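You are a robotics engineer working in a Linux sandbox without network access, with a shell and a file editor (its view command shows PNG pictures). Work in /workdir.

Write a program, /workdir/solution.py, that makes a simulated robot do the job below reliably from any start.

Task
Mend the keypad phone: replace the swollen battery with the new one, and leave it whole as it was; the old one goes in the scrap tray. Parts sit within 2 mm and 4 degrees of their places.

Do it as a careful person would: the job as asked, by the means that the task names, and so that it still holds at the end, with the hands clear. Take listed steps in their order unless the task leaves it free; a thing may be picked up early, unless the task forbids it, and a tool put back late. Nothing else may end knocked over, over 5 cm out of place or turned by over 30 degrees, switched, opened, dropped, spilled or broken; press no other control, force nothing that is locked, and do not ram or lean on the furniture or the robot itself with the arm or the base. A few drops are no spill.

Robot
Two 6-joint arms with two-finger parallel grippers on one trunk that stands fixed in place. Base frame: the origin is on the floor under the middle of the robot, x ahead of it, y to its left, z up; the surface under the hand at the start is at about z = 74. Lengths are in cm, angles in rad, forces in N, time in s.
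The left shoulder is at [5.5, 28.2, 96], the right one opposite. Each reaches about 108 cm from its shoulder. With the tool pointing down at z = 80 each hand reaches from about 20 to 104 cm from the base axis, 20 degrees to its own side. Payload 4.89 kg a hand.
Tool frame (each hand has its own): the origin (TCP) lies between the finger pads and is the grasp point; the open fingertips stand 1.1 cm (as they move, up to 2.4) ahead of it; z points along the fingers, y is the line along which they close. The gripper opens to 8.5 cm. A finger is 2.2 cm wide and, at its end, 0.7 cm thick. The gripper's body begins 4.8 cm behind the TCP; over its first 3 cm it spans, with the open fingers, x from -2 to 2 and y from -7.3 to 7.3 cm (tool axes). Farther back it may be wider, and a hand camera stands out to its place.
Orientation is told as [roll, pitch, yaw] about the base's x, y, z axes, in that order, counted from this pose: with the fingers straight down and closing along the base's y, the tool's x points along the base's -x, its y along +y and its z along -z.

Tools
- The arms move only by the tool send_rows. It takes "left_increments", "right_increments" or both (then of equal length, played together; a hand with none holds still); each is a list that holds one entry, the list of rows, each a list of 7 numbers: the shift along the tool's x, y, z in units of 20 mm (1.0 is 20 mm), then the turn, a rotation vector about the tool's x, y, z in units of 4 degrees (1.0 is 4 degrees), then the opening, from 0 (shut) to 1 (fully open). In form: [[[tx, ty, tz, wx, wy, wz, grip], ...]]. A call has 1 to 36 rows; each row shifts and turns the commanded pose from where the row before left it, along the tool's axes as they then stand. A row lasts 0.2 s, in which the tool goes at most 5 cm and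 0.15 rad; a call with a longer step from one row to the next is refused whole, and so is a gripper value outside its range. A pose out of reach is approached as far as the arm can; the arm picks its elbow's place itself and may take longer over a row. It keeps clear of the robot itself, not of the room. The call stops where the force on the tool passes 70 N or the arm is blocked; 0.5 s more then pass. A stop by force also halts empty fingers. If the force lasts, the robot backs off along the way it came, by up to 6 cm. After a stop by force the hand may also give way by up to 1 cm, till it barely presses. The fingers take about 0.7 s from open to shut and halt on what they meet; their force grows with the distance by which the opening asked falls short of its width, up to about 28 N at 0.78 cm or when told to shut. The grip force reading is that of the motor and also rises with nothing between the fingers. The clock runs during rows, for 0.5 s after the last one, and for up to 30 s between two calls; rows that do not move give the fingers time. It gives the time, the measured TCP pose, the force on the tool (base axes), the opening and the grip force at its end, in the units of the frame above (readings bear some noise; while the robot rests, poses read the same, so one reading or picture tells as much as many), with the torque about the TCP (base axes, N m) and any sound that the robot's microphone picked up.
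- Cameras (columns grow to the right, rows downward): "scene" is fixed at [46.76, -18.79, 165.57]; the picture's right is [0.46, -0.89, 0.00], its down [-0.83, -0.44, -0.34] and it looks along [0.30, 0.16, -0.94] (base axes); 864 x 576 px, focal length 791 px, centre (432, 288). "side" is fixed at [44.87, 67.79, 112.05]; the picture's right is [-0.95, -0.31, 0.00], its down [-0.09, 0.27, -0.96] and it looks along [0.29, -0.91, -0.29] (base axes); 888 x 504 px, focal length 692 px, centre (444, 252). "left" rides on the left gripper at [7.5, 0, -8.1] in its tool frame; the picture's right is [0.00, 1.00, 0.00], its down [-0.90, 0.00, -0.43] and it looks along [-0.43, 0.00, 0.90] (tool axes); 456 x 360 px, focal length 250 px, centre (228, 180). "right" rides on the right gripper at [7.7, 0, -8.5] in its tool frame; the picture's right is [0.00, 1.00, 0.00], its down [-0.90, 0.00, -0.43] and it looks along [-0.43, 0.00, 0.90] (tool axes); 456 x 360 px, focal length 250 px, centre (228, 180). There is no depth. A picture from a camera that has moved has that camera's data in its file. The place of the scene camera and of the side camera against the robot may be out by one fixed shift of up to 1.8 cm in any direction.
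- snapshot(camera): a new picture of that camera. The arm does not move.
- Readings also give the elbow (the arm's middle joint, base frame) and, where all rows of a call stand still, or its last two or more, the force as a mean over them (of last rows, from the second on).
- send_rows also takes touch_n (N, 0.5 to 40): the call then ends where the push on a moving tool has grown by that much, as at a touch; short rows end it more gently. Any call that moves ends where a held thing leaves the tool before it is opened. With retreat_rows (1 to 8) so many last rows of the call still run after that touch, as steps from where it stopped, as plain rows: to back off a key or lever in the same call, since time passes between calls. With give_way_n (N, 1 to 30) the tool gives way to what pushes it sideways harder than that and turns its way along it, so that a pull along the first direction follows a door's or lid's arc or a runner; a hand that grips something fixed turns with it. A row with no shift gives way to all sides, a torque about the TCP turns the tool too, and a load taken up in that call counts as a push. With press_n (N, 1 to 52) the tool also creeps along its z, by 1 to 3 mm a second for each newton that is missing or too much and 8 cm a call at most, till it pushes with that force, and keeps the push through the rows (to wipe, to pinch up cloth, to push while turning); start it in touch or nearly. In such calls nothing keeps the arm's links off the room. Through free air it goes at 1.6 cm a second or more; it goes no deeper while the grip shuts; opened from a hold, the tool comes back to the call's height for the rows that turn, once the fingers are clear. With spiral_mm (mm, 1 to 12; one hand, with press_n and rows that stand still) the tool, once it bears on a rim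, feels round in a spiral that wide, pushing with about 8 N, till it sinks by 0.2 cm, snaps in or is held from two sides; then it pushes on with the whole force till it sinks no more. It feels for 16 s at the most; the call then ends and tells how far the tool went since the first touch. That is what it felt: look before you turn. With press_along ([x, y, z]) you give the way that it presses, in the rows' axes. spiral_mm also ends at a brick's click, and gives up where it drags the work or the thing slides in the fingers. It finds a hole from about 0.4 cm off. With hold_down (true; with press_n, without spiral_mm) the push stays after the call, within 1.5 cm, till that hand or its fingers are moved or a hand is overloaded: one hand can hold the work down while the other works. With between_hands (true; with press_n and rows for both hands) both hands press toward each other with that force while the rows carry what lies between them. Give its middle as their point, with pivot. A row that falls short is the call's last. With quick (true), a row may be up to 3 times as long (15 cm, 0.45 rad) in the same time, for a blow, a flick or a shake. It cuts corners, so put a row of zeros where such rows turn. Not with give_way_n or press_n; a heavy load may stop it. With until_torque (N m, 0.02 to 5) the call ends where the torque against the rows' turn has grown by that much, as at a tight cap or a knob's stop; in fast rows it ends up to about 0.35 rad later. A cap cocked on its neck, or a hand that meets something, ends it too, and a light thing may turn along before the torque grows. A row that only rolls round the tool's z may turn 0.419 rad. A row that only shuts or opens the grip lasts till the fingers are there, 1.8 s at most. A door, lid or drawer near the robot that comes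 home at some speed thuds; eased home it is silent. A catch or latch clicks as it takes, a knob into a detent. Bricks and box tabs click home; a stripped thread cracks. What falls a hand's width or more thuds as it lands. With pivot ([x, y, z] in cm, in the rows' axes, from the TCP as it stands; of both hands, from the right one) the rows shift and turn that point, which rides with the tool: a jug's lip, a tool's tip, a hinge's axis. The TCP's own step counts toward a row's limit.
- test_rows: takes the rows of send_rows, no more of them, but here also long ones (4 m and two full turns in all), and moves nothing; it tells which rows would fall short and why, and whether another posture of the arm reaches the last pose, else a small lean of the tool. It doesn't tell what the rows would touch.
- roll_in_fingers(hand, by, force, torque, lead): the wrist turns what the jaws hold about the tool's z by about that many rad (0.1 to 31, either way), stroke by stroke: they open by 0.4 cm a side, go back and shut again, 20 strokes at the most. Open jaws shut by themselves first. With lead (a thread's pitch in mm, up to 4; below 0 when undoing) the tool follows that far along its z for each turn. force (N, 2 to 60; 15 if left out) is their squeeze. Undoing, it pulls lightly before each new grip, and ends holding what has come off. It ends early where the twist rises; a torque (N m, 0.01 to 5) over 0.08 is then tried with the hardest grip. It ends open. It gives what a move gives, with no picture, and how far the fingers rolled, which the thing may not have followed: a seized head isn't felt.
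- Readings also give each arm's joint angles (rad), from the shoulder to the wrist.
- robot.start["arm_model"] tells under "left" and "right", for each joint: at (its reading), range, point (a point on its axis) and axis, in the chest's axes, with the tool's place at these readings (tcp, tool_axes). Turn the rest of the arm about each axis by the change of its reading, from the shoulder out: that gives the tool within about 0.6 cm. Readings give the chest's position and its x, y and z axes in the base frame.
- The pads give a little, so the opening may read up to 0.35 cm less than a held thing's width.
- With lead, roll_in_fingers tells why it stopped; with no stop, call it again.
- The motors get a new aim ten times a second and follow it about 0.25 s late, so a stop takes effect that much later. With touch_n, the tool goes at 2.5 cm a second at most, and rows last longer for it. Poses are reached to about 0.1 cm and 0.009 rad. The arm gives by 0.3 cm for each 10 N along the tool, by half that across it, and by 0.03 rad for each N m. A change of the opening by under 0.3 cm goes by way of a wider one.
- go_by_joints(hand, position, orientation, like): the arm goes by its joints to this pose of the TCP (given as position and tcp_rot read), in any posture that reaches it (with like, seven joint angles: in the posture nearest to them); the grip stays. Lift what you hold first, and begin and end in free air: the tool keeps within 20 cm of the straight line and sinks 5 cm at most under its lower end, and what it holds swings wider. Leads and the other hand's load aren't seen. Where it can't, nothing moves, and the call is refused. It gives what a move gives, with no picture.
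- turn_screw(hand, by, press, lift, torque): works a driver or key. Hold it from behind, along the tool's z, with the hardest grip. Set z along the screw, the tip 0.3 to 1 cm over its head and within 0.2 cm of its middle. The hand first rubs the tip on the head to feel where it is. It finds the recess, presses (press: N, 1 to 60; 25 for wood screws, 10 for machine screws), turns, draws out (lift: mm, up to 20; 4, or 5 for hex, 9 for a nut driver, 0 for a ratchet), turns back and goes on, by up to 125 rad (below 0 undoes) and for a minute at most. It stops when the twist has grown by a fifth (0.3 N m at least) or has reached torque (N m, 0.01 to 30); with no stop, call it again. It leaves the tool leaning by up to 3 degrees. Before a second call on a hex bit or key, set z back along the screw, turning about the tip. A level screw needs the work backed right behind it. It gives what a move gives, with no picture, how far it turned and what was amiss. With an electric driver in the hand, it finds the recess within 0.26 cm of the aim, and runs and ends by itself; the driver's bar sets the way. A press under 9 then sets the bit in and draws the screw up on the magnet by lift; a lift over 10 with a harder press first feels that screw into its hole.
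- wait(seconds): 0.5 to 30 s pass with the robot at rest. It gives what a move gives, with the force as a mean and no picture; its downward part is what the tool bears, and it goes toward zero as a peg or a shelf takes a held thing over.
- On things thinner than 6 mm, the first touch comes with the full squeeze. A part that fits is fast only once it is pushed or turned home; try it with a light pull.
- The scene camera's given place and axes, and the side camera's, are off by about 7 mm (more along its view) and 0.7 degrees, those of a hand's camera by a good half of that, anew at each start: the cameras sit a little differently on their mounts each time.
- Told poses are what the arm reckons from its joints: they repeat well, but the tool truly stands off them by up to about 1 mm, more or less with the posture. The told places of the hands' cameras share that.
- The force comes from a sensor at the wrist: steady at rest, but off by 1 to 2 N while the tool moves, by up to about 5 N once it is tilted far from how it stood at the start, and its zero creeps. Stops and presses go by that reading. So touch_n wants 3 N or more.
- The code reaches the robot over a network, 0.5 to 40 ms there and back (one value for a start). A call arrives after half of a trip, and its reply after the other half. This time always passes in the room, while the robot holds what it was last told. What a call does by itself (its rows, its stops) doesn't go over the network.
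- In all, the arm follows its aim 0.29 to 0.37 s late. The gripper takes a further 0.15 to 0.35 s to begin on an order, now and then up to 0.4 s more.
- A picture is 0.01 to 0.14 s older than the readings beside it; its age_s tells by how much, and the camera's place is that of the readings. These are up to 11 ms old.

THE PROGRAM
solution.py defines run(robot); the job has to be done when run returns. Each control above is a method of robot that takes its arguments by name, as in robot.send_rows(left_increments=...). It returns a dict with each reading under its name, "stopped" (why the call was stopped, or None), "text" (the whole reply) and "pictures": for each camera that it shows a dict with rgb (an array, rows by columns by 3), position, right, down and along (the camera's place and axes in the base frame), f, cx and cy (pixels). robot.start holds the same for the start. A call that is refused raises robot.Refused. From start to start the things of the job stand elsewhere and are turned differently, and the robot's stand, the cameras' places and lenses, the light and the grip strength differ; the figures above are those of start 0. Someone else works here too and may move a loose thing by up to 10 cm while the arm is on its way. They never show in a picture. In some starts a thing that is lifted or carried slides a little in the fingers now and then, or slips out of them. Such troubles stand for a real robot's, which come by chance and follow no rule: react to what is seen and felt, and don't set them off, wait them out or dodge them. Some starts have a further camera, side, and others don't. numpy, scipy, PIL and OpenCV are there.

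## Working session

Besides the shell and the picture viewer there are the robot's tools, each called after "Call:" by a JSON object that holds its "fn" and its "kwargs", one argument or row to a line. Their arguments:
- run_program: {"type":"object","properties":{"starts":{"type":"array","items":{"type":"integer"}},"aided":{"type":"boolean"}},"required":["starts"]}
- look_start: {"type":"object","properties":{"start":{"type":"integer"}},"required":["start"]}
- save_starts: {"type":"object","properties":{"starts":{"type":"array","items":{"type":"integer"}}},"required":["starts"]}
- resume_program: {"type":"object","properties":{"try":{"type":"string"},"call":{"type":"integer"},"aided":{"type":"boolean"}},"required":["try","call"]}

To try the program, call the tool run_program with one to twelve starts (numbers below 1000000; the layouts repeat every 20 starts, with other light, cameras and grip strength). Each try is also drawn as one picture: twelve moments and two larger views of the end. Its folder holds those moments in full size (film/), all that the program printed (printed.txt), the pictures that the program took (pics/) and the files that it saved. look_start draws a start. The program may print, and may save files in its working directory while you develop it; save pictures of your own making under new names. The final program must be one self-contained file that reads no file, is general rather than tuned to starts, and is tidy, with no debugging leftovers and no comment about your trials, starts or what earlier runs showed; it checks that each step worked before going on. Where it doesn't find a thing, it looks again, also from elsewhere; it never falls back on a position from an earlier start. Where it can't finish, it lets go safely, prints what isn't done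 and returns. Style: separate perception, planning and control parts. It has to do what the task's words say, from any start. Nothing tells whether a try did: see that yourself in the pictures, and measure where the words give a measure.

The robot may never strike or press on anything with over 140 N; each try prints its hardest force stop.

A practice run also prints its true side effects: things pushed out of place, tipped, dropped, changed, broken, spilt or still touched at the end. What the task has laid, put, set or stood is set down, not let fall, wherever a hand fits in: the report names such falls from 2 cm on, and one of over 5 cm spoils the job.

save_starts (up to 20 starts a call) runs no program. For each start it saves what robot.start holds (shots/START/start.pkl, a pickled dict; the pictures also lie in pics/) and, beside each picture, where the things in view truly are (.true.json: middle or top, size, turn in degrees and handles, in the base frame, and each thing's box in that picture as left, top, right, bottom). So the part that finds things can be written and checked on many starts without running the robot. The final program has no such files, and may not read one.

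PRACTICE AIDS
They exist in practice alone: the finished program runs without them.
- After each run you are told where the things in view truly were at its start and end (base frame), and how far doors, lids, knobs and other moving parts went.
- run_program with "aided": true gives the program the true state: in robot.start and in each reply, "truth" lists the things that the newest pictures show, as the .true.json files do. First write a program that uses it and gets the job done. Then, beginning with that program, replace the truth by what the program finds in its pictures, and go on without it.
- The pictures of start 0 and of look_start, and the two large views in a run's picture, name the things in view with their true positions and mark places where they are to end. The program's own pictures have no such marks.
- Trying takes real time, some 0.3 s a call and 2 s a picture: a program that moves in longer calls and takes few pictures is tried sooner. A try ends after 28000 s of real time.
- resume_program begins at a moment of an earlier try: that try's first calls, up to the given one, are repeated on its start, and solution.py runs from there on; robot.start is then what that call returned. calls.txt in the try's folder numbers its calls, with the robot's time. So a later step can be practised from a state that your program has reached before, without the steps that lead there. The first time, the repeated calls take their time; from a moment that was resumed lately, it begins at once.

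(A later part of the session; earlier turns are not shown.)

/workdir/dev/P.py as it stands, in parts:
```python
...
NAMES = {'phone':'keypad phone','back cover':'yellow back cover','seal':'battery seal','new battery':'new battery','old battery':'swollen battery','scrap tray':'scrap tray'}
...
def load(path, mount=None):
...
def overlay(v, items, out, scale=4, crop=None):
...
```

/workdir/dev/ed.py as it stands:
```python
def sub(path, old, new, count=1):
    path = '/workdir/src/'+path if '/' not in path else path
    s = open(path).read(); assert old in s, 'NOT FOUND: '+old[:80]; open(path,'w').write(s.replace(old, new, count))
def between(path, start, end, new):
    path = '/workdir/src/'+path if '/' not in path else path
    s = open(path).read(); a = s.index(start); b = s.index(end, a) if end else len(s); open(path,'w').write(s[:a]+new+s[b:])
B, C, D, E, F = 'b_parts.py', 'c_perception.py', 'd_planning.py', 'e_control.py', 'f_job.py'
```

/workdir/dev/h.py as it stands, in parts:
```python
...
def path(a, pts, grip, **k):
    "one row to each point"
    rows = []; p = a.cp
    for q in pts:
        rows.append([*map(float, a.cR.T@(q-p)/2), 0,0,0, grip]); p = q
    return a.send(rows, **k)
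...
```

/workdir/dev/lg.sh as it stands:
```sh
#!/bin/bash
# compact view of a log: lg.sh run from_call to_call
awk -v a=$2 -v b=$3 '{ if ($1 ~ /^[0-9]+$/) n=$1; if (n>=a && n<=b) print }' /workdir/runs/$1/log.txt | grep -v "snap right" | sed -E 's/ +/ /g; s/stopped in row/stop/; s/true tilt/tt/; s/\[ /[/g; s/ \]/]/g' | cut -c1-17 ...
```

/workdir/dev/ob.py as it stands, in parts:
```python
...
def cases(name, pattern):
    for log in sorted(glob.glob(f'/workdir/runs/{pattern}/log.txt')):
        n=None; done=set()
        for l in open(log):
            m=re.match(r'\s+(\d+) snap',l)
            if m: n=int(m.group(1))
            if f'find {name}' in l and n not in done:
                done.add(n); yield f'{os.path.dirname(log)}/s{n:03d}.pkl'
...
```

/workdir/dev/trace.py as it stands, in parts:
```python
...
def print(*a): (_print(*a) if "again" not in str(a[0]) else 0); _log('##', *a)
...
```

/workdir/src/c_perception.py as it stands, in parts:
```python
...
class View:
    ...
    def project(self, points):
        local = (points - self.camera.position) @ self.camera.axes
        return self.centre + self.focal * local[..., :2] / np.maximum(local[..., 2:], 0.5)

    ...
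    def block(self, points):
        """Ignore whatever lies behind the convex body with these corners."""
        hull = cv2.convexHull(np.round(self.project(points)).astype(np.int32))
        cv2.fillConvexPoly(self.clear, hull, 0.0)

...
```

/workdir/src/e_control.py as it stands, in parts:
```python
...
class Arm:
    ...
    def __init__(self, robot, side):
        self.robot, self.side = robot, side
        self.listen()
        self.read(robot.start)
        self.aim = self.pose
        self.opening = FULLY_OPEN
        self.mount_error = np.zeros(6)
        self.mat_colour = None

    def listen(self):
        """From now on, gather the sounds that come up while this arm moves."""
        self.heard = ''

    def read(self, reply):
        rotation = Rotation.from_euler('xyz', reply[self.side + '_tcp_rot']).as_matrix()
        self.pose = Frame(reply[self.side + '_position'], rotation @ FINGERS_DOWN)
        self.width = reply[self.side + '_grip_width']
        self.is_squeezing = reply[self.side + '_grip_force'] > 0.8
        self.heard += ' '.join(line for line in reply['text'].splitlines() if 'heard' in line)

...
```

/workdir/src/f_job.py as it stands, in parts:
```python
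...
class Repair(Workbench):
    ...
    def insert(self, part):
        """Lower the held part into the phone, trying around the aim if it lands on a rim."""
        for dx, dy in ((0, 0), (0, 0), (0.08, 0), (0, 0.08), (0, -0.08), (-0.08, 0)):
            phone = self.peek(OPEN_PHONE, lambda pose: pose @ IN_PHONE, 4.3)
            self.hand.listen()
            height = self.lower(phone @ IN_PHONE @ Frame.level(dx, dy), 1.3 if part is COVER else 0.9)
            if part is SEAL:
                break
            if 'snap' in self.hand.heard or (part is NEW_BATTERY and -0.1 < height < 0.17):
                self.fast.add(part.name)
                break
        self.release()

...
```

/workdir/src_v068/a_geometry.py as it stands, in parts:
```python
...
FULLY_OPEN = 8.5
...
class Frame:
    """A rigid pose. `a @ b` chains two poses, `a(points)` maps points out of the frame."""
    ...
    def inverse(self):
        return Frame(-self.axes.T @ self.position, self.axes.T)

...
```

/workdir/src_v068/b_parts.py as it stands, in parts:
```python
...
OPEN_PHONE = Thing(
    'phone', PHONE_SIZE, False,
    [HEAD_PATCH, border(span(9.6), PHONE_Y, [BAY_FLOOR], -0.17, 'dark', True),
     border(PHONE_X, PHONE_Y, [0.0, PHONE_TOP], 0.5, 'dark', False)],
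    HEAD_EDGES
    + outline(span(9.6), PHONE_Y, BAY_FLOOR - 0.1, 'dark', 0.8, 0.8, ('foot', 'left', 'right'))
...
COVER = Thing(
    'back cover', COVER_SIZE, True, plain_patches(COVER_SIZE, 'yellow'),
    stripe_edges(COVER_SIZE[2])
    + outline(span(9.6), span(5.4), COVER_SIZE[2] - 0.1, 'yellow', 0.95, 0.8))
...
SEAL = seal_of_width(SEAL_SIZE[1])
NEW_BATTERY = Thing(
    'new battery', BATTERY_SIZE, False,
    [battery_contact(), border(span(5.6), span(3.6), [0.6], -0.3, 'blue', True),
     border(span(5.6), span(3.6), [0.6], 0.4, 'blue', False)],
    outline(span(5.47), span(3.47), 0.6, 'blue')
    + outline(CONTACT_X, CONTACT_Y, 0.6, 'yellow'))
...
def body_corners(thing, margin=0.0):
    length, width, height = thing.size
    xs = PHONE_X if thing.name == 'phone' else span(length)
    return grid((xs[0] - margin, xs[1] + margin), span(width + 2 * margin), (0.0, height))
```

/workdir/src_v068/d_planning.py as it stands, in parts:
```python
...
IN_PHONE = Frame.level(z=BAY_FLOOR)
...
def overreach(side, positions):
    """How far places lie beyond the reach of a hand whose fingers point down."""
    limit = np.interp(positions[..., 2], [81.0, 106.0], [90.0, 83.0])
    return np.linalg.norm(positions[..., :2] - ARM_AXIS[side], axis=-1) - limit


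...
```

```bash
cd /workdir && dev/lg.sh 072_start35 86 134 | cut -c1-150; echo; dev/lg.sh 072_start38 76 104 | cut -c1-200
```

```text
 86 [161.4] r n=17 touch_n p=[57.04 -10.16 77.57] F=[-0.1 0.6 0.1] w=3.61 gf=44.0 stop 16 TOUCH
 -> lower -0.010076572495393066 
 87 [162.7] r n=1 p=[57.04 -10.16 77.57] F=[-0.4 0. 0.2] w=4.98 gf=0.0 
 88 [163.7] r n=2 p=[56.99 -10.16 81.02] F=[-0.3 0.2 -0.7] w=4.98 gf=0.0 
fit new battery
 89 [164.8] r n=2 p=[57.13 -10.18 81.01] F=[-0.7 -0.1 -0.6] w=8.51 gf=0.0 
 find new battery: [57.1 -10.14 75.03] yaw -158.5 tilt 0.0 ERR [-0.11 -0.02 0.03] +0.5 tt 0 q=[0.93, 0.93, 0.93, 0.93, 0.93]
 find phone: [57.08 -10.13 74.03] yaw -158.3 tilt 0.0 ERR [-0.11 -0.05 0.03] -0.3 tt 0 q=[1.0]
fit seal
 91 [168.2] r n=13 p=[49.86 -1.41 80.99] F=[0. -0.2 0.2] w=8.51 gf=0.1 
 find seal: [49.85 -1.33 75.08] yaw 110.9 tilt 0.0 ERR [0.05 -0.07 0.08] -0.1 tt 0 q=[1.0]
take seal
 93 [171.1] r n=10 touch_n p=[49.8 -1.31 77.68] F=[-0.2 0.4 0.1] w=5.51 gf=0.0 
 94 [173.3] r n=1 p=[49.78 -1.3 77.6] F=[-0.2 0.1 -0.3] w=4.14 gf=1.5 
 95 [174.6] r n=1 p=[49.78 -1.3 77.62] F=[-0.6 0.4 -0.1] w=5.47 gf=0.1 
 96 [175.7] r n=2 p=[49.83 -1.32 81.04] F=[-0.6 0.1 -0.4] w=5.47 gf=0.1 
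uncover_new_battery
loosen_seal
 97 [176.7] r n=2 p=[49.83 -1.32 81.05] F=[-0.3 0.4 -0.8] w=8.47 gf=0.1 
 find seal: [49.84 -1.35 75.08] yaw 111.0 tilt 0.0 ERR [0.03 -0.06 0.08] -0.0 tt 0 q=[1.0]
 find phone: [57.06 -10.15 74.03] yaw -158.0 tilt 0.0 ERR [-0.08 -0.04 0.03] -0.0 tt 0 q=[0.75, 0.75, 0.75, 0.75, 0.75, 0.75, 0.75, 0.75, 0.75, 0.75, 
free_battery new battery
 99 [178.1] r n=2 p=[49.83 -1.32 81.05] F=[-0.3 0.4 -0.9] w=8.47 gf=0.1 
 find seal: [49.84 -1.35 75.08] yaw 111.0 tilt 0.0 ERR [0.03 -0.05 0.08] +0.0 tt 0 q=[0.81, 1.0, 0.81, 0.81, 0.81]
 find phone: [57.06 -10.16 74.03] yaw -158.0 tilt 0.0 ERR [-0.08 -0.04 0.03] +0.0 tt 0 q=[0.74, 0.74, 0.74, 0.74, 0.74, 0.74, 0.74, 0.74, 0.74, 0.74, 
 find back cover: [49.83 -1.33 74.03] yaw -158.6 tilt 0.0 ERR [-0.06 -0.05 0.03] +0.4 tt 0 q=[1.0]
take seal
 101 [181.1] r n=10 touch_n p=[49.83 -1.44 77.54] F=[-0.1 -0.2 -0.5] w=5.47 gf=0.0 
 102 [182.6] r n=1 p=[49.83 -1.45 77.62] F=[-0.5 0.2 1.7] w=3.08 gf=2.9 
lower
 103 [184.1] r n=4 p=[49.82 -1.45 79.48] F=[-0.4 0.1 -0.7] w=3.04 gf=1.9 
 104 [187.0] r n=14 touch_n p=[49.92 -1.44 77.62] F=[0.4 0.2 0.] w=3.04 gf=2.1 stop 12 TOUCH
 -> lower 0.0005791474930987306 
 105 [188.7] r n=1 p=[49.92 -1.44 77.62] F=[-0.1 0.4 -0.3] w=8.51 gf=0.0 
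 106 [189.7] r n=2 p=[49.93 -1.44 80.97] F=[-0.4 0.4 -0.6] w=8.51 gf=0.1 
free_battery new battery
 107 [190.8] r n=2 p=[49.85 -1.32 81.08] F=[0. 0.1 -0.8] w=8.51 gf=0.0 
 find new battery: [57.1 -10.2 75.03] yaw -158.4 tilt 0.0 ERR [-0.09 0.04 0.03] +0.6 tt 0 q=[0.91, 0.91, 0.91, 0.91, 0.91]
 109 [194.3] r n=13 p=[57.12 -10.14 81.06] F=[-0.4 0.1 -0.5] w=8.51 gf=0.0 
 find new battery: [57.09 -10.14 75.03] yaw -158.5 tilt 0.0 ERR [-0.11 -0.02 0.03] +0.5 tt 0 q=[0.93, 0.93, 0.93, 0.93, 0.93]
 find seal: [49.93 -1.38 75.08] yaw 111.1 tilt 0.0 ERR [0.01 -0.03 0.08] +0.1 tt 0 q=[0.91, 0.91, 0.94, 0.91, 0.91]
fit new battery
 111 [195.6] r n=2 p=[57.11 -10.13 81.06] F=[-0.3 0.3 -0.6] w=8.51 gf=0.1 
 find new battery: [57.1 -10.13 75.03] yaw -158.5 tilt 0.0 ERR [-0.11 -0.03 0.03] +0.5 tt 0 q=[0.93, 0.93, 0.93, 0.93, 0.93]
 find phone: [57.08 -10.12 74.03] yaw -158.2 tilt 0.0 ERR [-0.11 -0.06 0.03] -0.2 tt 0 q=[1.0]
fit seal
 113 [199.1] r n=13 p=[49.85 -1.42 81.03] F=[0. 0. -0.8] w=8.51 gf=0.0 
 find seal: [49.95 -1.31 75.08] yaw 111.1 tilt 0.0 ERR [0.06 -0.08 0.08] +0.1 tt 0 q=[1.0]
take seal
 115 [201.8] r n=10 touch_n p=[49.95 -1.3 77.61] F=[-0.5 0. 0.4] w=5.51 gf=0.2 
 116 [203.1] r n=1 p=[49.95 -1.3 77.64] F=[-0.4 -0.3 0.8] w=3.19 gf=1.7 
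insert seal
 117 [206.8] r n=15 p=[61.08 -8.56 79.51] F=[-0.3 0.7 -0.2] w=2.96 gf=0.1 
 118 [207.6] r n=1 p=[61.07 -8.55 79.52] F=[-0.5 0.7 -0.5] w=2.96 gf=0.1 
 119 [208.5] r n=1 p=[61.07 -8.55 79.51] F=[-0.4 0.4 0.2] w=2.96 gf=0.1 
 120 [209.4] r n=1 p=[61.07 -8.55 79.51] F=[-0.6 0.6 -0.1] w=2.96 gf=0.1 
## Trying again: the seal slipped from the fingers.
let_go
 121 [210.2] r n=1 p=[61.07 -8.54 81.08] F=[0.3 0.1 -0.4] w=2.96 gf=0.1 
fit seal
 122 [211.9] r n=2 p=[61.08 -8.54 81.06] F=[0. 0.3 -1.] w=8.51 gf=0.1 
 find seal: [50.06 -1.55 75.08] yaw 113.6 tilt 0.0 ERR [0.02 -0.07 0.08] +0.6 tt 0 q=[0.95, 0.95, 1.0, 0.95, 0.95]
 124 [215.5] r n=13 p=[50.1 -1.58 81.04] F=[0.3 0.2 -0.3] w=8.51 gf=0.0 
 find seal: [50.05 -1.5 75.08] yaw 113.3 tilt 0.0 ERR [0.07 -0.09 0.08] +0.3 tt 0 q=[1.0]
take seal
 126 [218.3] r n=10 touch_n p=[50.04 -1.54 77.53] F=[-0.3 0.1 0.1] w=5.51 gf=0.2 
 127 [221.3] r n=1 p=[50.02 -1.55 77.51] F=[0.4 0.2 -0.3] w=3.12 gf=2.0 stop 1 the held thing left the tool; the commanded pose is now the measured on
insert seal
 128 [225.0] r n=15 p=[61.12 -8.52 79.32] F=[0.1 0.6 -0.3] w=3.08 gf=2.1 
 held[-0.05 -0.01 0.] seal: [61.13 -8.49 76.89] yaw -158.6 tilt 0.4 ERR [-0.03 -0. 0.09] +0.4 tt 0 q=[1.0]
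 find phone: [57.08 -10.14 74.03] yaw -158.3 tilt 0.0 ERR [-0.1 -0.05 0.03] -0.3 tt 0 q=[1.0]
lower
 130 [226.5] r n=4 p=[57.06 -10.22 79.37] F=[0.8 -0.1 -0.4] w=3.12 gf=2.2 
 131 [228.8] r n=17 touch_n p=[57.07 -10.12 78.09] F=[0. 0.1 0.4] w=3.12 gf=2.3 stop 9 TOUCH
 -> lower 0.6299667893836585 
 132 [230.5] r n=1 p=[57.07 -10.12 78.1] F=[0.2 -0.3 -0.2] w=8.47 gf=0.0 
 133 [231.5] r n=2 p=[57.01 -10.13 81.07] F=[0. 0.6 -0.8] w=8.47 gf=0.2 
fit seal
 134 [232.6] r n=2 p=[57.02 -10.12 81.06] F=[0. 0.7 -0.9] w=8.47 gf=0.1 

 find scrap tray: [72.48 -16.9 73.96] yaw 0.1 tilt 0.0 ERR [-0.1 -0.02 -0.04] +0.1 tt 0 q=[1.0]
lower
 77 [141.6] r n=2 p=[72.49 -16.92 79.02] F=[0.2 -0.1 -0.5] w=5.62 gf=37.5 
 78 [145.1] r n=16 touch_n p=[72.54 -16.92 76.51] F=[-0.2 0.1 0.8] w=5.62 gf=37.5 stop 15 TOUCH
 -> lower 0.00996265752705483 
 79 [146.4] r n=1 p=[72.54 -16.92 76.51] F=[-0.3 0.1 0.3] w=6.59 gf=0.1 
 80 [147.7] r n=3 p=[72.5 -16.91 80.9] F=[0.1 0.5 -0.4] w=6.59 gf=0.0 
scrap_old_battery
 81 [149.4] r n=2 p=[72.51 -16.91 80.92] F=[0.4 0.4 -0.5] w=8.46 gf=0.1 
 find old battery: [72.44 -16.84 74.36] yaw 90.3 tilt 0.0 ERR [0.06 -0.04 -0.04] +0.3 tt 0 q=[1.0]
 find scrap tray: [72.47 -16.93 73.96] yaw 0.1 tilt 0.0 ERR [-0.07 -0.03 -0.04] +0.1 tt 0 q=[1.0]
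fit new battery
 83 [152.7] r n=12 p=[64.21 17.12 80.91] F=[0.3 0. 0.] w=8.46 gf=0.0 
 find new battery: [64.85 16.71 75.26] yaw -92.0 tilt 0.0 ERR [-0.11 -0.05 -0.04] +0.0 tt 0 q=[0.91, 0.91, 0.91, 0.91, 0.91]
take new battery
 85 [155.8] r n=11 touch_n p=[64.84 16.72 77.69] F=[0.4 -0.2 0.2] w=4.99 gf=0.1 
 86 [157.7] r n=1 p=[64.84 16.72 77.7] F=[0.5 -0.3 0.4] w=3.59 gf=37.7 
insert new battery
 87 [160.4] r n=10 p=[68.65 4.49 79.27] F=[0.5 0.3 -0.4] w=3.59 gf=37.7 
 held[-0.07 -0.01 0.] new battery: [68.66 4.56 76.83] yaw -108.8 tilt 0.1 ERR [-0.17 0. -0.07] +0.2 tt 0 q=[0.88, 0.88, 0.88, 0.88, 0.88]
 find phone: None (true [67.7, 1.7, 75.0] -109.0 t0) q=[0.0, 0.0, 0.0, 0.0, 0.0, 0.0, 0.0, 0.0, 0.0, 0.0, 0.0, 0.0, 0.0, 0.0, 0.0, 0.0, 0.0]
search phone
 89 [162.4] r n=4 p=[70.51 9.98 79.22] F=[0.2 -0.1 -0.1] w=3.59 gf=37.9 
 held[0.07 0.01 0.] new battery: [70.51 9.97 76.78] yaw -108.7 tilt 0.2 ERR [-0.07 -0.02 -0.02] +0.3 tt 0 q=[0.88, 0.88, 0.88, 0.88, 0.88]
 find phone: [67.3 0.39 73.96] yaw -108.7 tilt 0.0 ERR [-0.03 0.04 -0.04] +0.3 tt 0 q=[1.0]
 91 [164.1] r n=4 p=[68.65 4.5 79.24] F=[0.1 -0.8 0.] w=3.59 gf=38.1 
 held[-0.04 -0.03 0.] new battery: [68.63 4.54 76.8] yaw -108.8 tilt 0.2 ERR [-0.15 -0.02 -0.1] +0.2 tt 0 q=[0.86, 0.86, 0.86, 0.86, 0.86]
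 find phone: None (true [67.7, 1.7, 75.0] -109.0 t0) q=[0.0, 0.0, 0.0, 0.0, 0.0, 0.0, 0.0, 0.0, 0.0, 0.0, 0.0, 0.0, 0.0, 0.0, 0.0, 0.0, 0.0]
search phone
 93 [166.2] r n=4 p=[70.47 9.81 79.35] F=[0.3 -0.5 -0.9] w=3.59 gf=37.7 
 held[0.03 -0.02 0.] new battery: [70.45 9.84 76.9] yaw -108.7 tilt 0.4 ERR [-0.03 -0.06 0.] +0.3 tt 0 q=[0.88, 0.88, 0.88, 0.88, 0.88]
 find phone: [67.28 0.4 73.96] yaw -108.7 tilt 0.0 ERR [-0.04 0.03 -0.04] +0.3 tt 0 q=[1.0]
 95 [168.2] r n=6 p=[66.46 2.55 79.3] F=[0.5 0.4 0.5] w=3.59 gf=37.5 
 held[0.01 0.05 0.] new battery: [66.46 2.56 76.86] yaw -108.7 tilt 0.2 ERR [-0.05 -0.05 -0.04] +0.3 tt 0 q=[0.88, 0.88, 0.88, 0.88, 0.88]
 find phone: [67.29 0.43 73.96] yaw -108.7 tilt 0.0 ERR [-0.07 0.02 -0.04] +0.3 tt 0 q=[1.0]
lower
 97 [169.7] r n=3 p=[67.26 0.4 79.34] F=[-0.1 0.1 -0.4] w=3.59 gf=37.8 
 98 [173.2] r n=17 touch_n p=[67.3 0.42 77.44] F=[1.3 0.2 0.1] w=3.59 gf=37.6 stop 15 TOUCH
 -> lower 0.03997072339114993 
 99 [174.5] r n=1 p=[67.3 0.42 77.45] F=[0.5 0.2 0.3] w=4.99 gf=0.0 
 100 [175.6] r n=2 p=[67.27 0.39 80.96] F=[0.2 0.3 -0.8] w=4.99 gf=0.1 
fit new battery
 101 [176.7] r n=2 p=[67.29 0.49 81.] F=[0.3 -0.4 -0.5] w=8.46 gf=0.1 
 find new battery: [67.3 0.42 74.96] yaw -108.8 tilt 0.0 ERR [-0.11 -0.04 -0.04] +0.2 tt 0 q=[0.91, 0.91, 0.91, 0.91, 0.91]
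 find phone: [67.29 0.44 73.96] yaw -108.7 tilt 0.0 ERR [-0.08 0.02 -0.04] +0.3 tt 0 q=[1.0]
fit seal
 103 [180.3] r n=13 p=[56.19 3.88 80.93] F=[0.6 0.1 -0.1] w=8.46 gf=0.0 
 find seal: [56.19 3.92 75.01] yaw 160.6 tilt 0.0 ERR [0.04 -0.11 0.01] -0.4 tt 0 q=[1.0]
take seal
```

```bash
cd /workdir && ls runs | sed 's/_.*//' | uniq -c | tail -14 | tr '\n' ' '; echo; for r in runs/06[3-9]_* runs/07*; do n=$(grep -c "seal slipped" $r/log.txt); m=$(grep -c -E "(battery|cover) slipped" $r/log.txt); echo -n "$(basename $r | sed 's/start//'):$n/$m "; done; echo; cat > dev/t5.py <<'EOF'
exec(open('/workdir/dev/ob.py').read().split("if __name__")[0])
ims=[]
for n in (88,96):
    v,d=load(f'runs/072_start38/s{n:03d}.pkl')
    h=d['held']; th={t.name:t for t in (NEW_BATTERY,SEAL,COVER)}[h[0]]
    v.block((d['H']@Frame(h[1],h[2]))(body_corners(th,0.3)))
    T=d['P']['phone']
    ims.append(overlay(v,[(OPEN_PHONE,T)],None,2))
cv2.imwrite('/tmp/a.png',np.hstack(ims))
EOF
python3 dev/t5.py
```

```text
      1 059       7 060      10 061       1 062       1 063       2 064       1 065       4 066       4 067       4 068       1 069       1 070       1 071      10 072 
063_20:0/0 064_20:0/2 064_28:0/0 065_20:0/0 066_1:0/6 066_12:0/10 066_20:3/10 066_29:0/6 067_10:3/3 067_14:5/3 067_3:3/4 067_7:3/1 068_14:4/3 068_16:0/3 068_5:3/3 068_7:3/3 069_16:/ 070_16:0/0 071_16:0/0 072_30:0/0 072_31:3/1 072_32:0/0 072_33:0/0 072_34:0/0 072_35:1/0 072_36:0/1 072_37:0/0 072_38:0/0 072_39:1/0 grep: runs/069_start16/log.txt: No such file or directory
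grep: runs/069_start16/log.txt: No such file or directory
```

View /tmp/a.png

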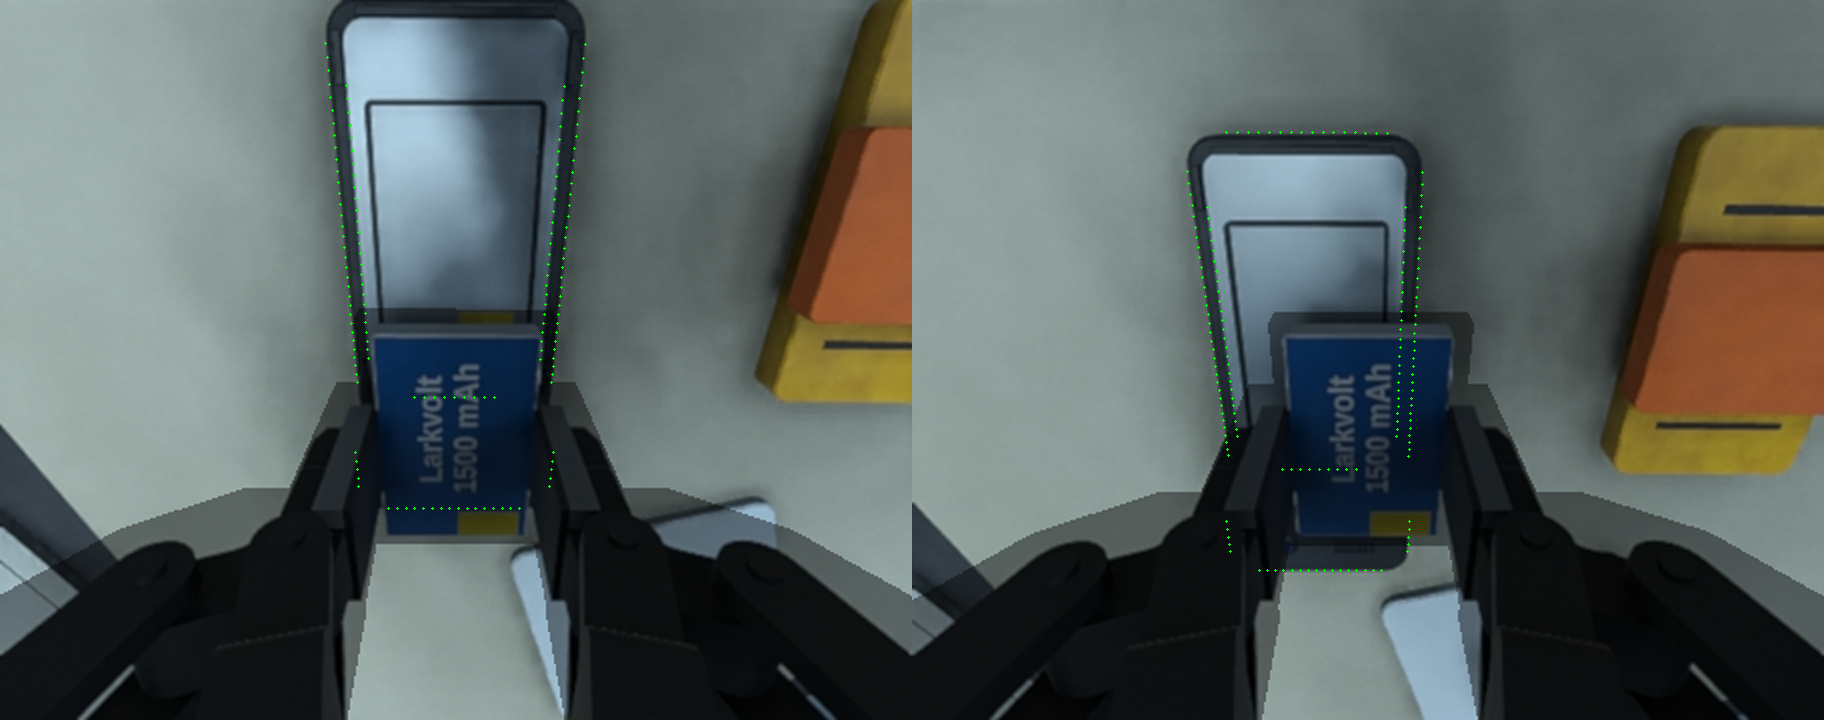

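```bash
cd /workdir && cat > dev/t6.py <<'EOF'
exec(open('/workdir/dev/ob.py').read().split("if __name__")[0])
for d_ in sorted(glob.glob('runs/072_start*'))+sorted(glob.glob('runs/06[01]_start*')):
    out=[]
    for f in cases('phone', d_[5:]):
        if not os.path.exists(f): continue
        v,d=load(f); h=d['held']
        if not h or h[0]=='old battery': continue
        T=d['P']['phone']; rel=T.inverse()(d['H'].position)
        if abs(rel[0]+4.3)>0.5 or abs(rel[1])>0.5: continue
        th={t.name:t for t in (NEW_BATTERY,SEAL,COVER)}[h[0]]
        far=v.project((d['H']@Frame(h[1],h[2]))(body_corners(th,0.3)))[:,1].min()
        out.append(f"{h[0][:4]} foot {v.project(T([4.8,0,0.9]))[1]:.0f} ({v.project(T([4.3,0,0.9]))[1]:.0f}) load {far:.0f}")
    print(d_, f'f={v.focal:.0f}', out[:1], out[-1:])
EOF
python3 dev/t6.py; dev/lg.sh 072_start39 90 103 | cut -c1-150
```

```text
runs/072_start30 f=250 ['new  foot 46 (57) load 178'] ['back foot 44 (56) load 139']
runs/072_start31 f=250 ['new  foot 14 (28) load 168'] ['back foot 14 (28) load 124']
runs/072_start32 f=250 [] []
runs/072_start33 f=250 ['new  foot 34 (47) load 172'] ['back foot 35 (47) load 133']
runs/072_start34 f=250 ['new  foot 35 (47) load 172'] ['back foot 33 (45) load 131']
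runs/072_start35 f=250 ['new  foot 21 (34) load 165'] ['back foot 18 (31) load 123']
runs/072_start36 f=250 ['new  foot 26 (39) load 168'] ['back foot 25 (38) load 127']
runs/072_start37 f=250 ['new  foot 23 (37) load 172'] ['back foot 22 (36) load 130']
runs/072_start38 f=250 ['new  foot -2 (13) load 154'] ['back foot -3 (12) load 109']
runs/072_start39 f=250 ['new  foot 33 (45) load 171'] ['back foot 34 (46) load 132']
runs/060_start0 f=250 ['new  foot 23 (36) load 164'] ['back foot 24 (37) load 124']
runs/060_start1 f=250 ['new  foot 22 (36) load 174'] ['back foot 19 (33) load 130']
runs/060_start12 f=250 ['new  foot 24 (37) load 168'] ['back foot 23 (37) load 125']
runs/060_start17 f=250 ['new  foot 40 (52) load 173'] ['back foot 42 (54) load 135']
runs/060_start18 f=250 ['new  foot 19 (32) load 161'] ['back foot 14 (28) load 117']
runs/060_start19 f=250 ['new  foot 33 (45) load 165'] ['back foot 34 (46) load 128']
runs/060_start6 f=250 ['new  foot 33 (46) load 179'] ['back foot 32 (46) load 137']
runs/061_start20 f=250 [] []
runs/061_start21 f=250 ['new  foot 22 (35) load 165'] ['back foot 18 (32) load 122']
runs/061_start22 f=250 ['new  foot 26 (39) load 172'] ['back foot 24 (37) load 126']
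runs/061_start23 f=250 ['new  foot 21 (34) load 164'] ['back foot 20 (33) load 124']
runs/061_start24 f=250 ['new  foot 20 (34) load 168'] ['back foot 20 (34) load 124']
runs/061_start25 f=250 ['new  foot 20 (34) load 169'] ['back foot 21 (35) load 127']
runs/061_start26 f=250 ['new  foot 34 (46) load 165'] ['back foot 35 (47) load 127']
runs/061_start27 f=250 ['new  foot 35 (47) load 167'] ['back foot 34 (46) load 129']
runs/061_start28 f=250 [] []
runs/061_start29 f=250 ['new  foot 21 (34) load 170'] ['back foot 22 (35) load 127']
 find new battery: [64.58 -10.8 74.99] yaw -139.3 tilt 0.0 ERR [-0.05 -0.08 -0.01] -0.3 tt 0 q=[0.9, 0.9, 0.9, 0.9, 0.9]
 find phone: [64.59 -10.82 73.99] yaw -139.2 tilt 0.0 ERR [-0.1 -0.05 -0.01] -0.2 tt 0 q=[1.0]
fit seal
 91 [166.3] r n=13 p=[52.72 -7.69 80.99] F=[0. 0.1 -0.3] w=8.48 gf=0.1 
 find seal: [52.46 -7.23 75.04] yaw 129.2 tilt 0.0 ERR [0.08 -0.01 0.04] +0.2 tt 0 q=[1.0]
take seal
 93 [169.3] r n=11 touch_n p=[52.48 -7.23 77.6] F=[0.3 -0.5 0.1] w=5.48 gf=0.2 
 94 [170.7] r n=1 p=[52.48 -7.19 77.72] F=[-0.9 0. 2.8] w=3.08 gf=2.9 
insert seal
 95 [172.9] r n=16 p=[56.83 -7.44 79.53] F=[-0.4 -0.7 -0.4] w=3.0 gf=0.0 stop 9 the held thing left the tool; the commanded pose is now the measured o
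 96 [173.7] r n=1 p=[56.82 -7.46 79.53] F=[0. -0.4 -0.5] w=3.0 gf=0.1 
 97 [174.6] r n=1 p=[56.82 -7.46 79.53] F=[0.5 0.1 -0.7] w=3.0 gf=0.1 
 98 [175.4] r n=1 p=[56.82 -7.46 79.53] F=[0.3 0.1 -0.6] w=3.0 gf=0.0 
 99 [176.2] r n=1 p=[56.82 -7.46 79.53] F=[0.2 0. -0.5] w=3.0 gf=0.1 
## Trying again: the seal slipped from the fingers.
let_go
 100 [177.1] r n=1 p=[56.8 -7.45 81.01] F=[-0.2 -0.1 -1.2] w=3.0 gf=0.0 
fit seal
 101 [178.7] r n=2 p=[56.84 -7.53 81.01] F=[0.2 -0.2 -1.4] w=8.52 gf=0.1 
 find seal: [55.79 -7.38 75.04] yaw 149.9 tilt 0.0 ERR [0.07 -0.09 0.04] -0.1 tt 0 q=[0.99]
 find phone: [64.61 -10.83 73.99] yaw -139.4 tilt 0.0 ERR [-0.11 -0.03 -0.01] -0.4 tt 0 q=[0.78, 0.78, 0.78, 0.78, 0.78, 0.78, 0.78, 0.78, 0.78, 0.78,
take seal
 103 [182.1] r n=12 touch_n p=[55.85 -7.39 77.46] F=[0.1 -0.5 -0.4] w=5.52 gf=0.0 
```

```bash
cd /workdir && for r in runs/05* runs/06[0-1]_*; do [ -f $r/log.txt ] || continue; n=$(grep -c "seal slipped" $r/log.txt); m=$(grep -c -E "(battery|cover) slipped" $r/log.txt); echo -n "$(basename $r | sed 's/start//'):$n/$m "; done; echo; for r in runs/060_* runs/061_* runs/072_*; do echo -n "$(basename $r): "; awk '/^take seal/{f=1;c=0} f&&/ r n=/{c++; if(c==2||c==3){match($0,/w=[0-9.]+ gf=[0-9.]+/); printf "%s; ", substr($0,RSTART,RLENGTH)} if(c==3){f=0; printf "| "}}' $r/log.txt | sed 's/w=//g; s/ gf=/\//g' | cut -c1-200; echo; done
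```

```text
050_15:0/0 051_2:0/0 052_15:0/1 052_2:0/1 052_3:1/0 052_9:0/0 053_3:0/0 054_3:0/0 055_10:0/0 055_3:0/0 055_4:0/0 055_5:0/0 055_7:0/0 055_8:0/1 056_11:0/0 056_13:0/0 056_14:0/0 056_16:0/0 056_17:0/0 056_18:0/0 057_18:0/0 058_0:0/0 058_1:0/0 058_12:0/0 058_16:0/0 058_17:0/0 058_18:0/0 059_16:0/1 060_0:0/0 060_1:0/0 060_12:0/0 060_17:0/0 060_18:0/0 060_19:0/0 060_6:0/0 061_20:0/1 061_21:0/0 061_22:0/0 061_23:0/2 061_24:0/0 061_25:0/0 061_26:0/0 061_27:0/0 061_28:0/1 061_29:0/0 
060_start0: 3.67/20.0; 3.74/21.0; | 3.89/22.3; 3.82/22.0; | 3.13/1.9; 3.1/2.2; | 

060_start1: 3.76/23.1; 3.83/17.8; | 3.76/20.2; 3.8/20.0; | 3.11/2.5; 3.11/2.0; | 

060_start12: 3.84/18.6; 3.78/19.1; | 3.81/18.9; 3.81/17.8; | 3.14/1.9; 3.14/2.2; | 

060_start17: 3.84/28.8; 3.84/29.9; | 3.8/31.8; 3.8/30.4; | 3.08/2.0; 3.04/2.1; | 

060_start18: 3.76/18.1; 3.72/18.2; | 3.8/19.0; 3.8/19.0; | 3.0/1.6; 3.0/2.0; | 

060_start19: 3.79/40.0; 3.67/38.5; | 3.77/40.5; 3.79/40.4; | 3.12/2.0; 3.12/2.5; | 

060_start6: 3.8/32.2; 3.83/32.1; | 3.8/30.2; 3.76/29.4; | 3.08/2.7; 3.08/2.4; | 

061_start20: 3.77/23.0; 3.72/21.6; | 3.79/21.6; 3.72/21.8; | 

061_start21: 3.76/26.8; 3.85/29.3; | 3.67/24.1; 3.67/25.4; | 3.08/2.8; 3.08/2.0; | 

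061_start22: 3.77/20.9; 3.71/20.5; | 3.71/19.8; 3.77/21.5; | 3.13/2.4; 3.13/2.1; | 

061_start23: 3.85/22.0; 3.85/22.6; | 3.85/22.2; 3.82/21.2; | 3.13/2.5; 3.13/2.0; | 

061_start24: 3.82/19.1; 3.82/18.6; | 3.85/19.7; 3.71/19.5; | 3.17/2.6; 3.13/1.8; | 

061_start25: 3.71/38.8; 3.84/41.7; | 3.6/38.8; 3.64/39.9; | 3.13/2.5; 3.09/2.0; | 

061_start26: 3.61/28.7; 3.67/28.9; | 3.81/31.1; 3.72/28.8; | 3.05/2.7; 3.0/2.2; | 

061_start27: 3.8/20.4; 3.83/20.0; | 3.83/21.1; 3.76/20.0; | 3.12/2.4; 3.12/2.5; | 

061_start28: 3.77/23.1; 3.84/23.7; | 3.72/22.2; 3.77/22.6; | 

061_start29: 3.64/33.4; 3.6/35.5; | 3.64/35.9; 3.82/39.2; | 2.92/2.8; 2.92/2.7; | 

072_start30: 3.81/18.5; 3.84/19.8; | 3.08/2.6; 3.08/2.5; | 

072_start31: 3.8/20.0; 3.73/19.4; | 2.99/2.7; 2.99/2.8; | 2.83/2.9; 2.97/0.1; | 2.97/2.7; 2.83/0.1; | 3.2/2.1; 3.04/0.1; | 3.15/2.0; 3.08/2.3; | 3.04/3.2; 3.04/3.0; | 

072_start32: 3.88/28.6; 3.8/27.8; | 

072_start33: 3.89/21.0; 3.89/21.7; | 2.95/3.2; 2.95/2.8; | 

072_start34: 3.83/32.6; 3.73/28.1; | 3.08/1.8; 3.08/2.7; | 

072_start35: 3.65/39.5; 3.8/43.5; | 4.14/1.5; 5.47/0.1; | 3.08/2.9; 3.04/1.9; | 3.19/1.7; 2.96/0.1; | 3.12/2.0; 3.08/2.1; | 

072_start36: 3.83/20.3; 3.89/20.3; | 3.11/1.7; 3.11/2.3; | 

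072_start37: 3.77/22.1; 3.77/21.5; | 3.11/2.7; 3.07/1.7; | 

072_start38: 3.71/35.2; 3.74/34.9; | 3.08/2.8; 3.08/2.2; | 

072_start39: 3.72/32.7; 3.8/32.7; | 3.08/2.9; 3.0/0.0; | 3.12/2.4; 3.12/1.8; | 
```

```bash
cd /workdir && cat > /tmp/e.py <<'EOF'
exec(open('/workdir/dev/ed.py').read())
sub(F, "lambda pose: pose @ IN_PHONE, 4.3)", "lambda pose: pose @ IN_PHONE, 3.8)")
sub(E, '''        self.listen()
        self.read(robot.start)
        self.aim = self.pose
        self.opening = FULLY_OPEN
''', '''        self.opening = FULLY_OPEN
        self.listen()
        self.read(robot.start)
        self.aim = self.pose
''')
sub(E, '''        self.is_squeezing = reply[self.side + '_grip_force'] > 0.8
''', '''        least_force = 0.8 if self.width < self.opening + 0.45 else 6.0
        self.is_squeezing = reply[self.side + '_grip_force'] > least_force
''')
EOF
python3 /tmp/e.py; cat > dev/t7.py <<'EOF'
exec(open('/workdir/dev/ob.py').read().split("if __name__")[0])
for s in range(20):
    T={}
    for f in glob.glob(f'shots/{s}/pics/*.true.json'):
        j=json.load(open(f)); j=j.get('things',j) if isinstance(j,dict) else j
        T.update({x['name']:x for x in j})
    print(s, *[f"{n[:6]} {T[n]['centre'][:2]} {overreach('right',np.array([*T[n]['centre'][:2],81.])):.0f}/{overreach('left',np.array([*T[n]['centre'][:2],81.])):.0f};" for n in ('keypad phone','new battery','scrap tray') if n in T], [n for n in T if n not in NAMES.values()] if s<3 else '')
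EOF
python3 dev/t7.py; ls runs/072_start38; cat runs/072_start38/*.json 2>/dev/null | head -c 600
```

```text
0 keypad [70.4, -7.8] -17/-9; new ba [75.0, 8.5] -4/-13; scrap  [77.5, -27.0] -17/9; ['scrap', 'winding rod', 'chuck body', 'ball bearing', 'tool housing', 'collet', 'knurled chuck nut', 'nose piece', 'grey parts board', 'battery board', 'gearbox', 'leaflet']
1 keypad [64.8, -8.1] -22/-13; new ba [63.9, 8.8] -13/-23; scrap  [72.5, -22.0] -21/2; ['scrap', 'nose piece', 'tool housing', 'ball bearing', 'battery board', 'knurled chuck nut', 'chuck body', 'grey parts board', 'winding rod', 'leaflet']
2 keypad [73.6, 3.0] -9/-12; new ba [77.2, 19.8] 4/-15; scrap  [77.5, -12.0] -12/-0; ['scrap', 'nose piece', 'ball bearing', 'chuck body', 'tool housing', 'grey parts board', 'knurled chuck nut', 'winding rod', 'battery board']
3 keypad [68.8, -3.9] -17/-12; new ba [62.9, 10.6] -13/-25; scrap  [72.5, -22.0] -21/2; 
4 keypad [79.9, -10.8] -10/1; new ba [74.3, 3.4] -8/-12; scrap  [77.5, -27.0] -17/9; 
5 keypad [72.4, -5.6] -14/-8; new ba [78.5, 9.7] -1/-11; scrap  [77.5, -22.0] -16/6; 
6 keypad [63.0, -2.6] -21/-18; new ba [50.6, 15.1] -18/-38; scrap  [62.5, -17.0] -28/-8; 
7 keypad [71.2, 5.6] -9/-15; new ba [73.0, 20.4] 2/-20; scrap  [77.5, -12.0] -12/-0; 
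8 keypad [70.9, 12.1] -6/-19; new ba [65.3, 27.0] 1/-29; scrap  [72.5, -7.0] -15/-7; 
9 keypad [65.0, 14.1] -9/-25; new ba [78.3, 23.5] 8/-15; scrap  [79.2, 4.1] -3/-8; 
10 keypad [62.4, -9.4] -25/-14; new ba [56.5, 7.7] -19/-29; scrap  [62.5, -27.0] -32/-1; 
11 keypad [59.4, 13.0] -13/-29; new ba [72.8, 23.9] 4/-21; scrap  [67.5, -7.0] -19/-11; 
12 keypad [72.6, -8.6] -15/-6; new ba [60.9, 11.1] -14/-27; scrap  [60.7, -8.2] -26/-16; 
13 keypad [76.0, -0.6] -9/-8; new ba [65.1, 16.3] -7/-26; scrap  [77.5, -17.0] -14/3; 
14 keypad [77.4, 2.9] -6/-9; new ba [69.5, 20.7] -1/-23; scrap  [77.5, -12.0] -12/-0; 
15 keypad [58.2, -9.8] -29/-16; new ba [63.6, 9.1] -13/-24; scrap  [62.5, -22.0] -30/-5; 
16 keypad [66.4, 3.3] -14/-18; new ba [78.6, 12.5] 1/-12; scrap  [77.5, -22.0] -16/6; 
17 keypad [47.5, 14.7] -20/-40; new ba [61.1, 14.9] -11/-29; scrap  [62.5, -17.0] -28/-8; 
18 keypad [67.7, 1.6] -14/-16; new ba [64.9, 16.6] -7/-26; scrap  [72.5, -17.0] -19/-1; 
19 keypad [65.7, -10.3] -22/-11; new ba [59.1, 5.2] -19/-25; scrap  [67.5, -27.0] -27/2; 
calls.txt
film
film.png
log.txt
pics
printed.txt
s002.pkl
s004.pkl
s008.pkl
s010.pkl
s012.pkl
s014.pkl
s016.pkl
s020.pkl
s033.pkl
s035.pkl
s039.pkl
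s050.pkl
s057.pkl
s059.pkl
s061.pkl
s070.pkl
s072.pkl
s076.pkl
s082.pkl
s084.pkl
s088.pkl
s090.pkl
s092.pkl
s094.pkl
s096.pkl
s102.pkl
s104.pkl
s108.pkl
s110.pkl
s112.pkl
s114.pkl
s116.pkl
s122.pkl
s127.pkl
s129.pkl
s133.pkl
s135.pkl
s137.pkl
s139.pkl
s141.pkl
s147.pkl
solution.py
```

```bash
cd /workdir && cat > dev/t8.py <<'EOF'
import pickle, glob, numpy as np, os
seen=set()
for d_ in sorted(glob.glob('runs/0[4-7]*_start*')):
    s=int(d_.split('start')[-1])
    fs=sorted(glob.glob(d_+'/s*.pkl'))
    if not fs or not fs[0].endswith('s002.pkl'): continue
    last={}; ev=[]
    for f in fs:
        try: d=pickle.load(open(f,'rb'))
        except Exception: continue
        for n,t in d['truth'].items():
            c=np.array(t['centre'][:2])
            if n in ('keypad phone','scrap tray','new battery') and n in last and np.linalg.norm(c-last[n][0])>2 and not (n=='new battery' and (last[n][2]>75.8 or abs(t['centre'][2]-75.6)>0.06 or abs(last[n][2]-75.6)>0.06)):
                ev.append(f"{n} {last[n][0]}@{last[n][1]}->{c}@{f[-7:-4]}")
            last[n]=(c,f[-7:-4],t['centre'][2])
    if ev and (s,tuple(e.split('@')[0] for e in ev)) not in seen: print(d_, ev[:3]); seen.add((s,tuple(e.split('@')[0] for e in ev)))
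EOF
python3 dev/t8.py 2>&1 | tail -30
```

```text
Traceback (most recent call last):
  File "/workdir/dev/t8.py", line 12, in <module>
    c=np.array(t['centre'][:2])
               ~^^^^^^^^^^
KeyError: 'centre'
```

```bash
cd /workdir && sed -i "s/            c=np.array(t\['centre'\]\[:2\])/            if 'centre' not in t: continue\n            c=np.array(t['centre'][:2])/" dev/t8.py && python3 dev/t8.py 2>&1 | tail -30; cat runs/072_start38/printed.txt; tail -5 runs/072_start38/calls.txt
```

```text
runs/048_start15 ['keypad phone [58.3 -9.8]@055->[55.1 -3.5]@064']
runs/048_start19 ['keypad phone [ 65.7 -10.2]@055->[ 63.6 -11.3]@065']
runs/052_start3 ['keypad phone [68.8 -3.8]@076->[73.9  0.7]@078', 'keypad phone [73.9  0.7]@092->[78.1  1.6]@098']
runs/056_start16 ['keypad phone [66.5  3.3]@078->[66.9  8.9]@081']
runs/056_start17 ['keypad phone [47.4 14.6]@117->[47.4 19.8]@121', 'keypad phone [47.5 19.7]@123->[54.5 19.7]@125', 'keypad phone [55.4 18.5]@127->[53.5 11.5]@129']
runs/056_start18 ['keypad phone [67.7  1.6]@019->[57.4  5.3]@032', 'keypad phone [57.4  5.3]@032->[58.4 -9.5]@040', 'keypad phone [58.4 -9.5]@040->[53.9 16.6]@048']
runs/060_start1 ['keypad phone [64.9 -8.1]@076->[71.1 -4.8]@078']
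runs/061_start22 ['keypad phone [73.8  3. ]@076->[78.9  1.1]@078']
runs/066_start12 ['scrap tray [60.6 -8.2]@149->[56.2 -8. ]@153']
runs/066_start20 ['scrap tray [ 77.5 -27. ]@121->[ 76.3 -22.1]@127']
runs/067_start7 ['keypad phone [71.8  5.6]@278->[61.7  9.8]@286', 'keypad phone [60.8  8.7]@404->[58.9 22.6]@412']
The phone has its new battery and is closed; the old one is in the scrap tray.
145 238.6 s send_rows
146 239.7 s send_rows
147 239.7 s snapshot
148 241.2 s send_rows
149 244.5 s send_rows
```

```bash
cd /workdir && dev/lg.sh 061_start22 72 84 | cut -c1-160; echo; dev/lg.sh 060_start1 73 80 | cut -c1-160
```

```text
 72 [128.2] r n=15 touch_n p=[77.48 -12.06 76.57] F=[0.5 -0.5 1.3] w=5.6 gf=22.9 stop 13 TOUCH
 -> lower 0.019947382734201824 
 73 [129.4] r n=1 p=[77.47 -12.05 76.56] F=[0.2 -0.2 -0.1] w=6.61 gf=0.1 
 74 [130.6] r n=3 p=[77.47 -12.03 81.03] F=[1.1 -0.5 -1.1] w=6.61 gf=0.0 
scrap_old_battery
 75 [132.1] r n=2 p=[77.47 -12.02 81.04] F=[0.8 -0.7 -0.6] w=8.53 gf=0.0 
 find old battery: [77.57 -12.07 74.41] yaw 88.8 tilt 0.0 ERR [-0.07 -0.07 0.01] -0.2 tt 0 q=[1.0]
 find scrap tray: [77.5 -12.07 74.01] yaw -0.2 tilt 0.0 ERR [0.07 0. 0.01] -0.2 tt 0 q=[1.0]
fit new battery
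 77 [134.7] r n=9 p=[73.97 16.98 81.] F=[0.4 -0.1 -0.1] w=8.53 gf=0.0 
 find new battery: [77.24 19.73 75.31] yaw -118.9 tilt 0.0 ERR [0.04 0.07 0.01] +0.1 tt 0 q=[0.93, 0.93, 0.93, 0.93, 0.93]
fetch new battery
let_go
 79 [139.0] r n=18 p=[50.02 -41.99 102.01] F=[0.5 -0.2 -0.3] w=8.53 gf=0.1 
calibrate phone
 80 [143.0] l n=17 p=[73.16 1.76 80.85] F=[-0.3 0.3 -1.2] w=8.47 gf=0.0 
 81 snap left
 find phone: [77.97 0.1 74.01] yaw -121.8 tilt 0.0 ERR [-0.06 -0.26 0.01] +0.2 tt 0 q=[0.57, 0.57, 0.57, 0.57, 0.57, 1.0]
 82 [144.6] l n=3 p=[78.06 0.15 80.93] F=[-0.6 0.1 -0.6] w=8.47 gf=0.1 
 83 snap left
 find phone: [77.82 0.17 74.01] yaw -121.7 tilt 0.0 ERR [-0.04 -0.42 0.01] +0.3 tt 0 q=[0.48, 0.48, 0.48, 0.48, 0.48, 0.48, 0.48, 0.48, 0.48, 0.48, 1.0]
 84 [147.0] l n=4 p=[73.48 6.37 83.99] F=[-0.1 -0.5 -1.1] w=8.47 gf=0.1 

 73 [136.8] r n=1 p=[72.47 -22.04 76.55] F=[0.4 0.2 0.] w=6.61 gf=0.1 
 74 [138.1] r n=3 p=[72.46 -22.02 81.06] F=[0.5 0.3 -0.6] w=6.61 gf=0.1 
scrap_old_battery
 75 [139.2] r n=2 p=[72.46 -22.02 81.07] F=[0.4 0.3 -0.6] w=8.51 gf=0.0 
 find old battery: [72.52 -22.14 74.46] yaw 90.6 tilt 0.0 ERR [-0.04 -0.02 0.06] +0.6 tt 0 q=[1.0]
 find scrap tray: [72.47 -22.03 74.06] yaw -0.1 tilt 0.0 ERR [0.03 -0.03 0.06] -0.1 tt 0 q=[0.96]
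fit new battery
 77 [142.3] r n=11 p=[64.16 9.4 81.17] F=[0.8 -0.2 0.] w=8.51 gf=0.2 
 find new battery: [63.97 8.8 75.36] yaw -107.6 tilt 0.0 ERR [-0.02 0.07 0.06] +0.4 tt 0 q=[0.93, 0.93, 0.93, 0.93, 0.93]
take new battery
 79 [145.3] r n=11 touch_n p=[63.96 8.79 77.84] F=[0.4 0.5 0.1] w=5.0 gf=0.1 
 80 [147.3] r n=1 p=[63.95 8.79 77.84] F=[0.5 0.3 0.5] w=3.6 gf=24.8 
insert new battery
```

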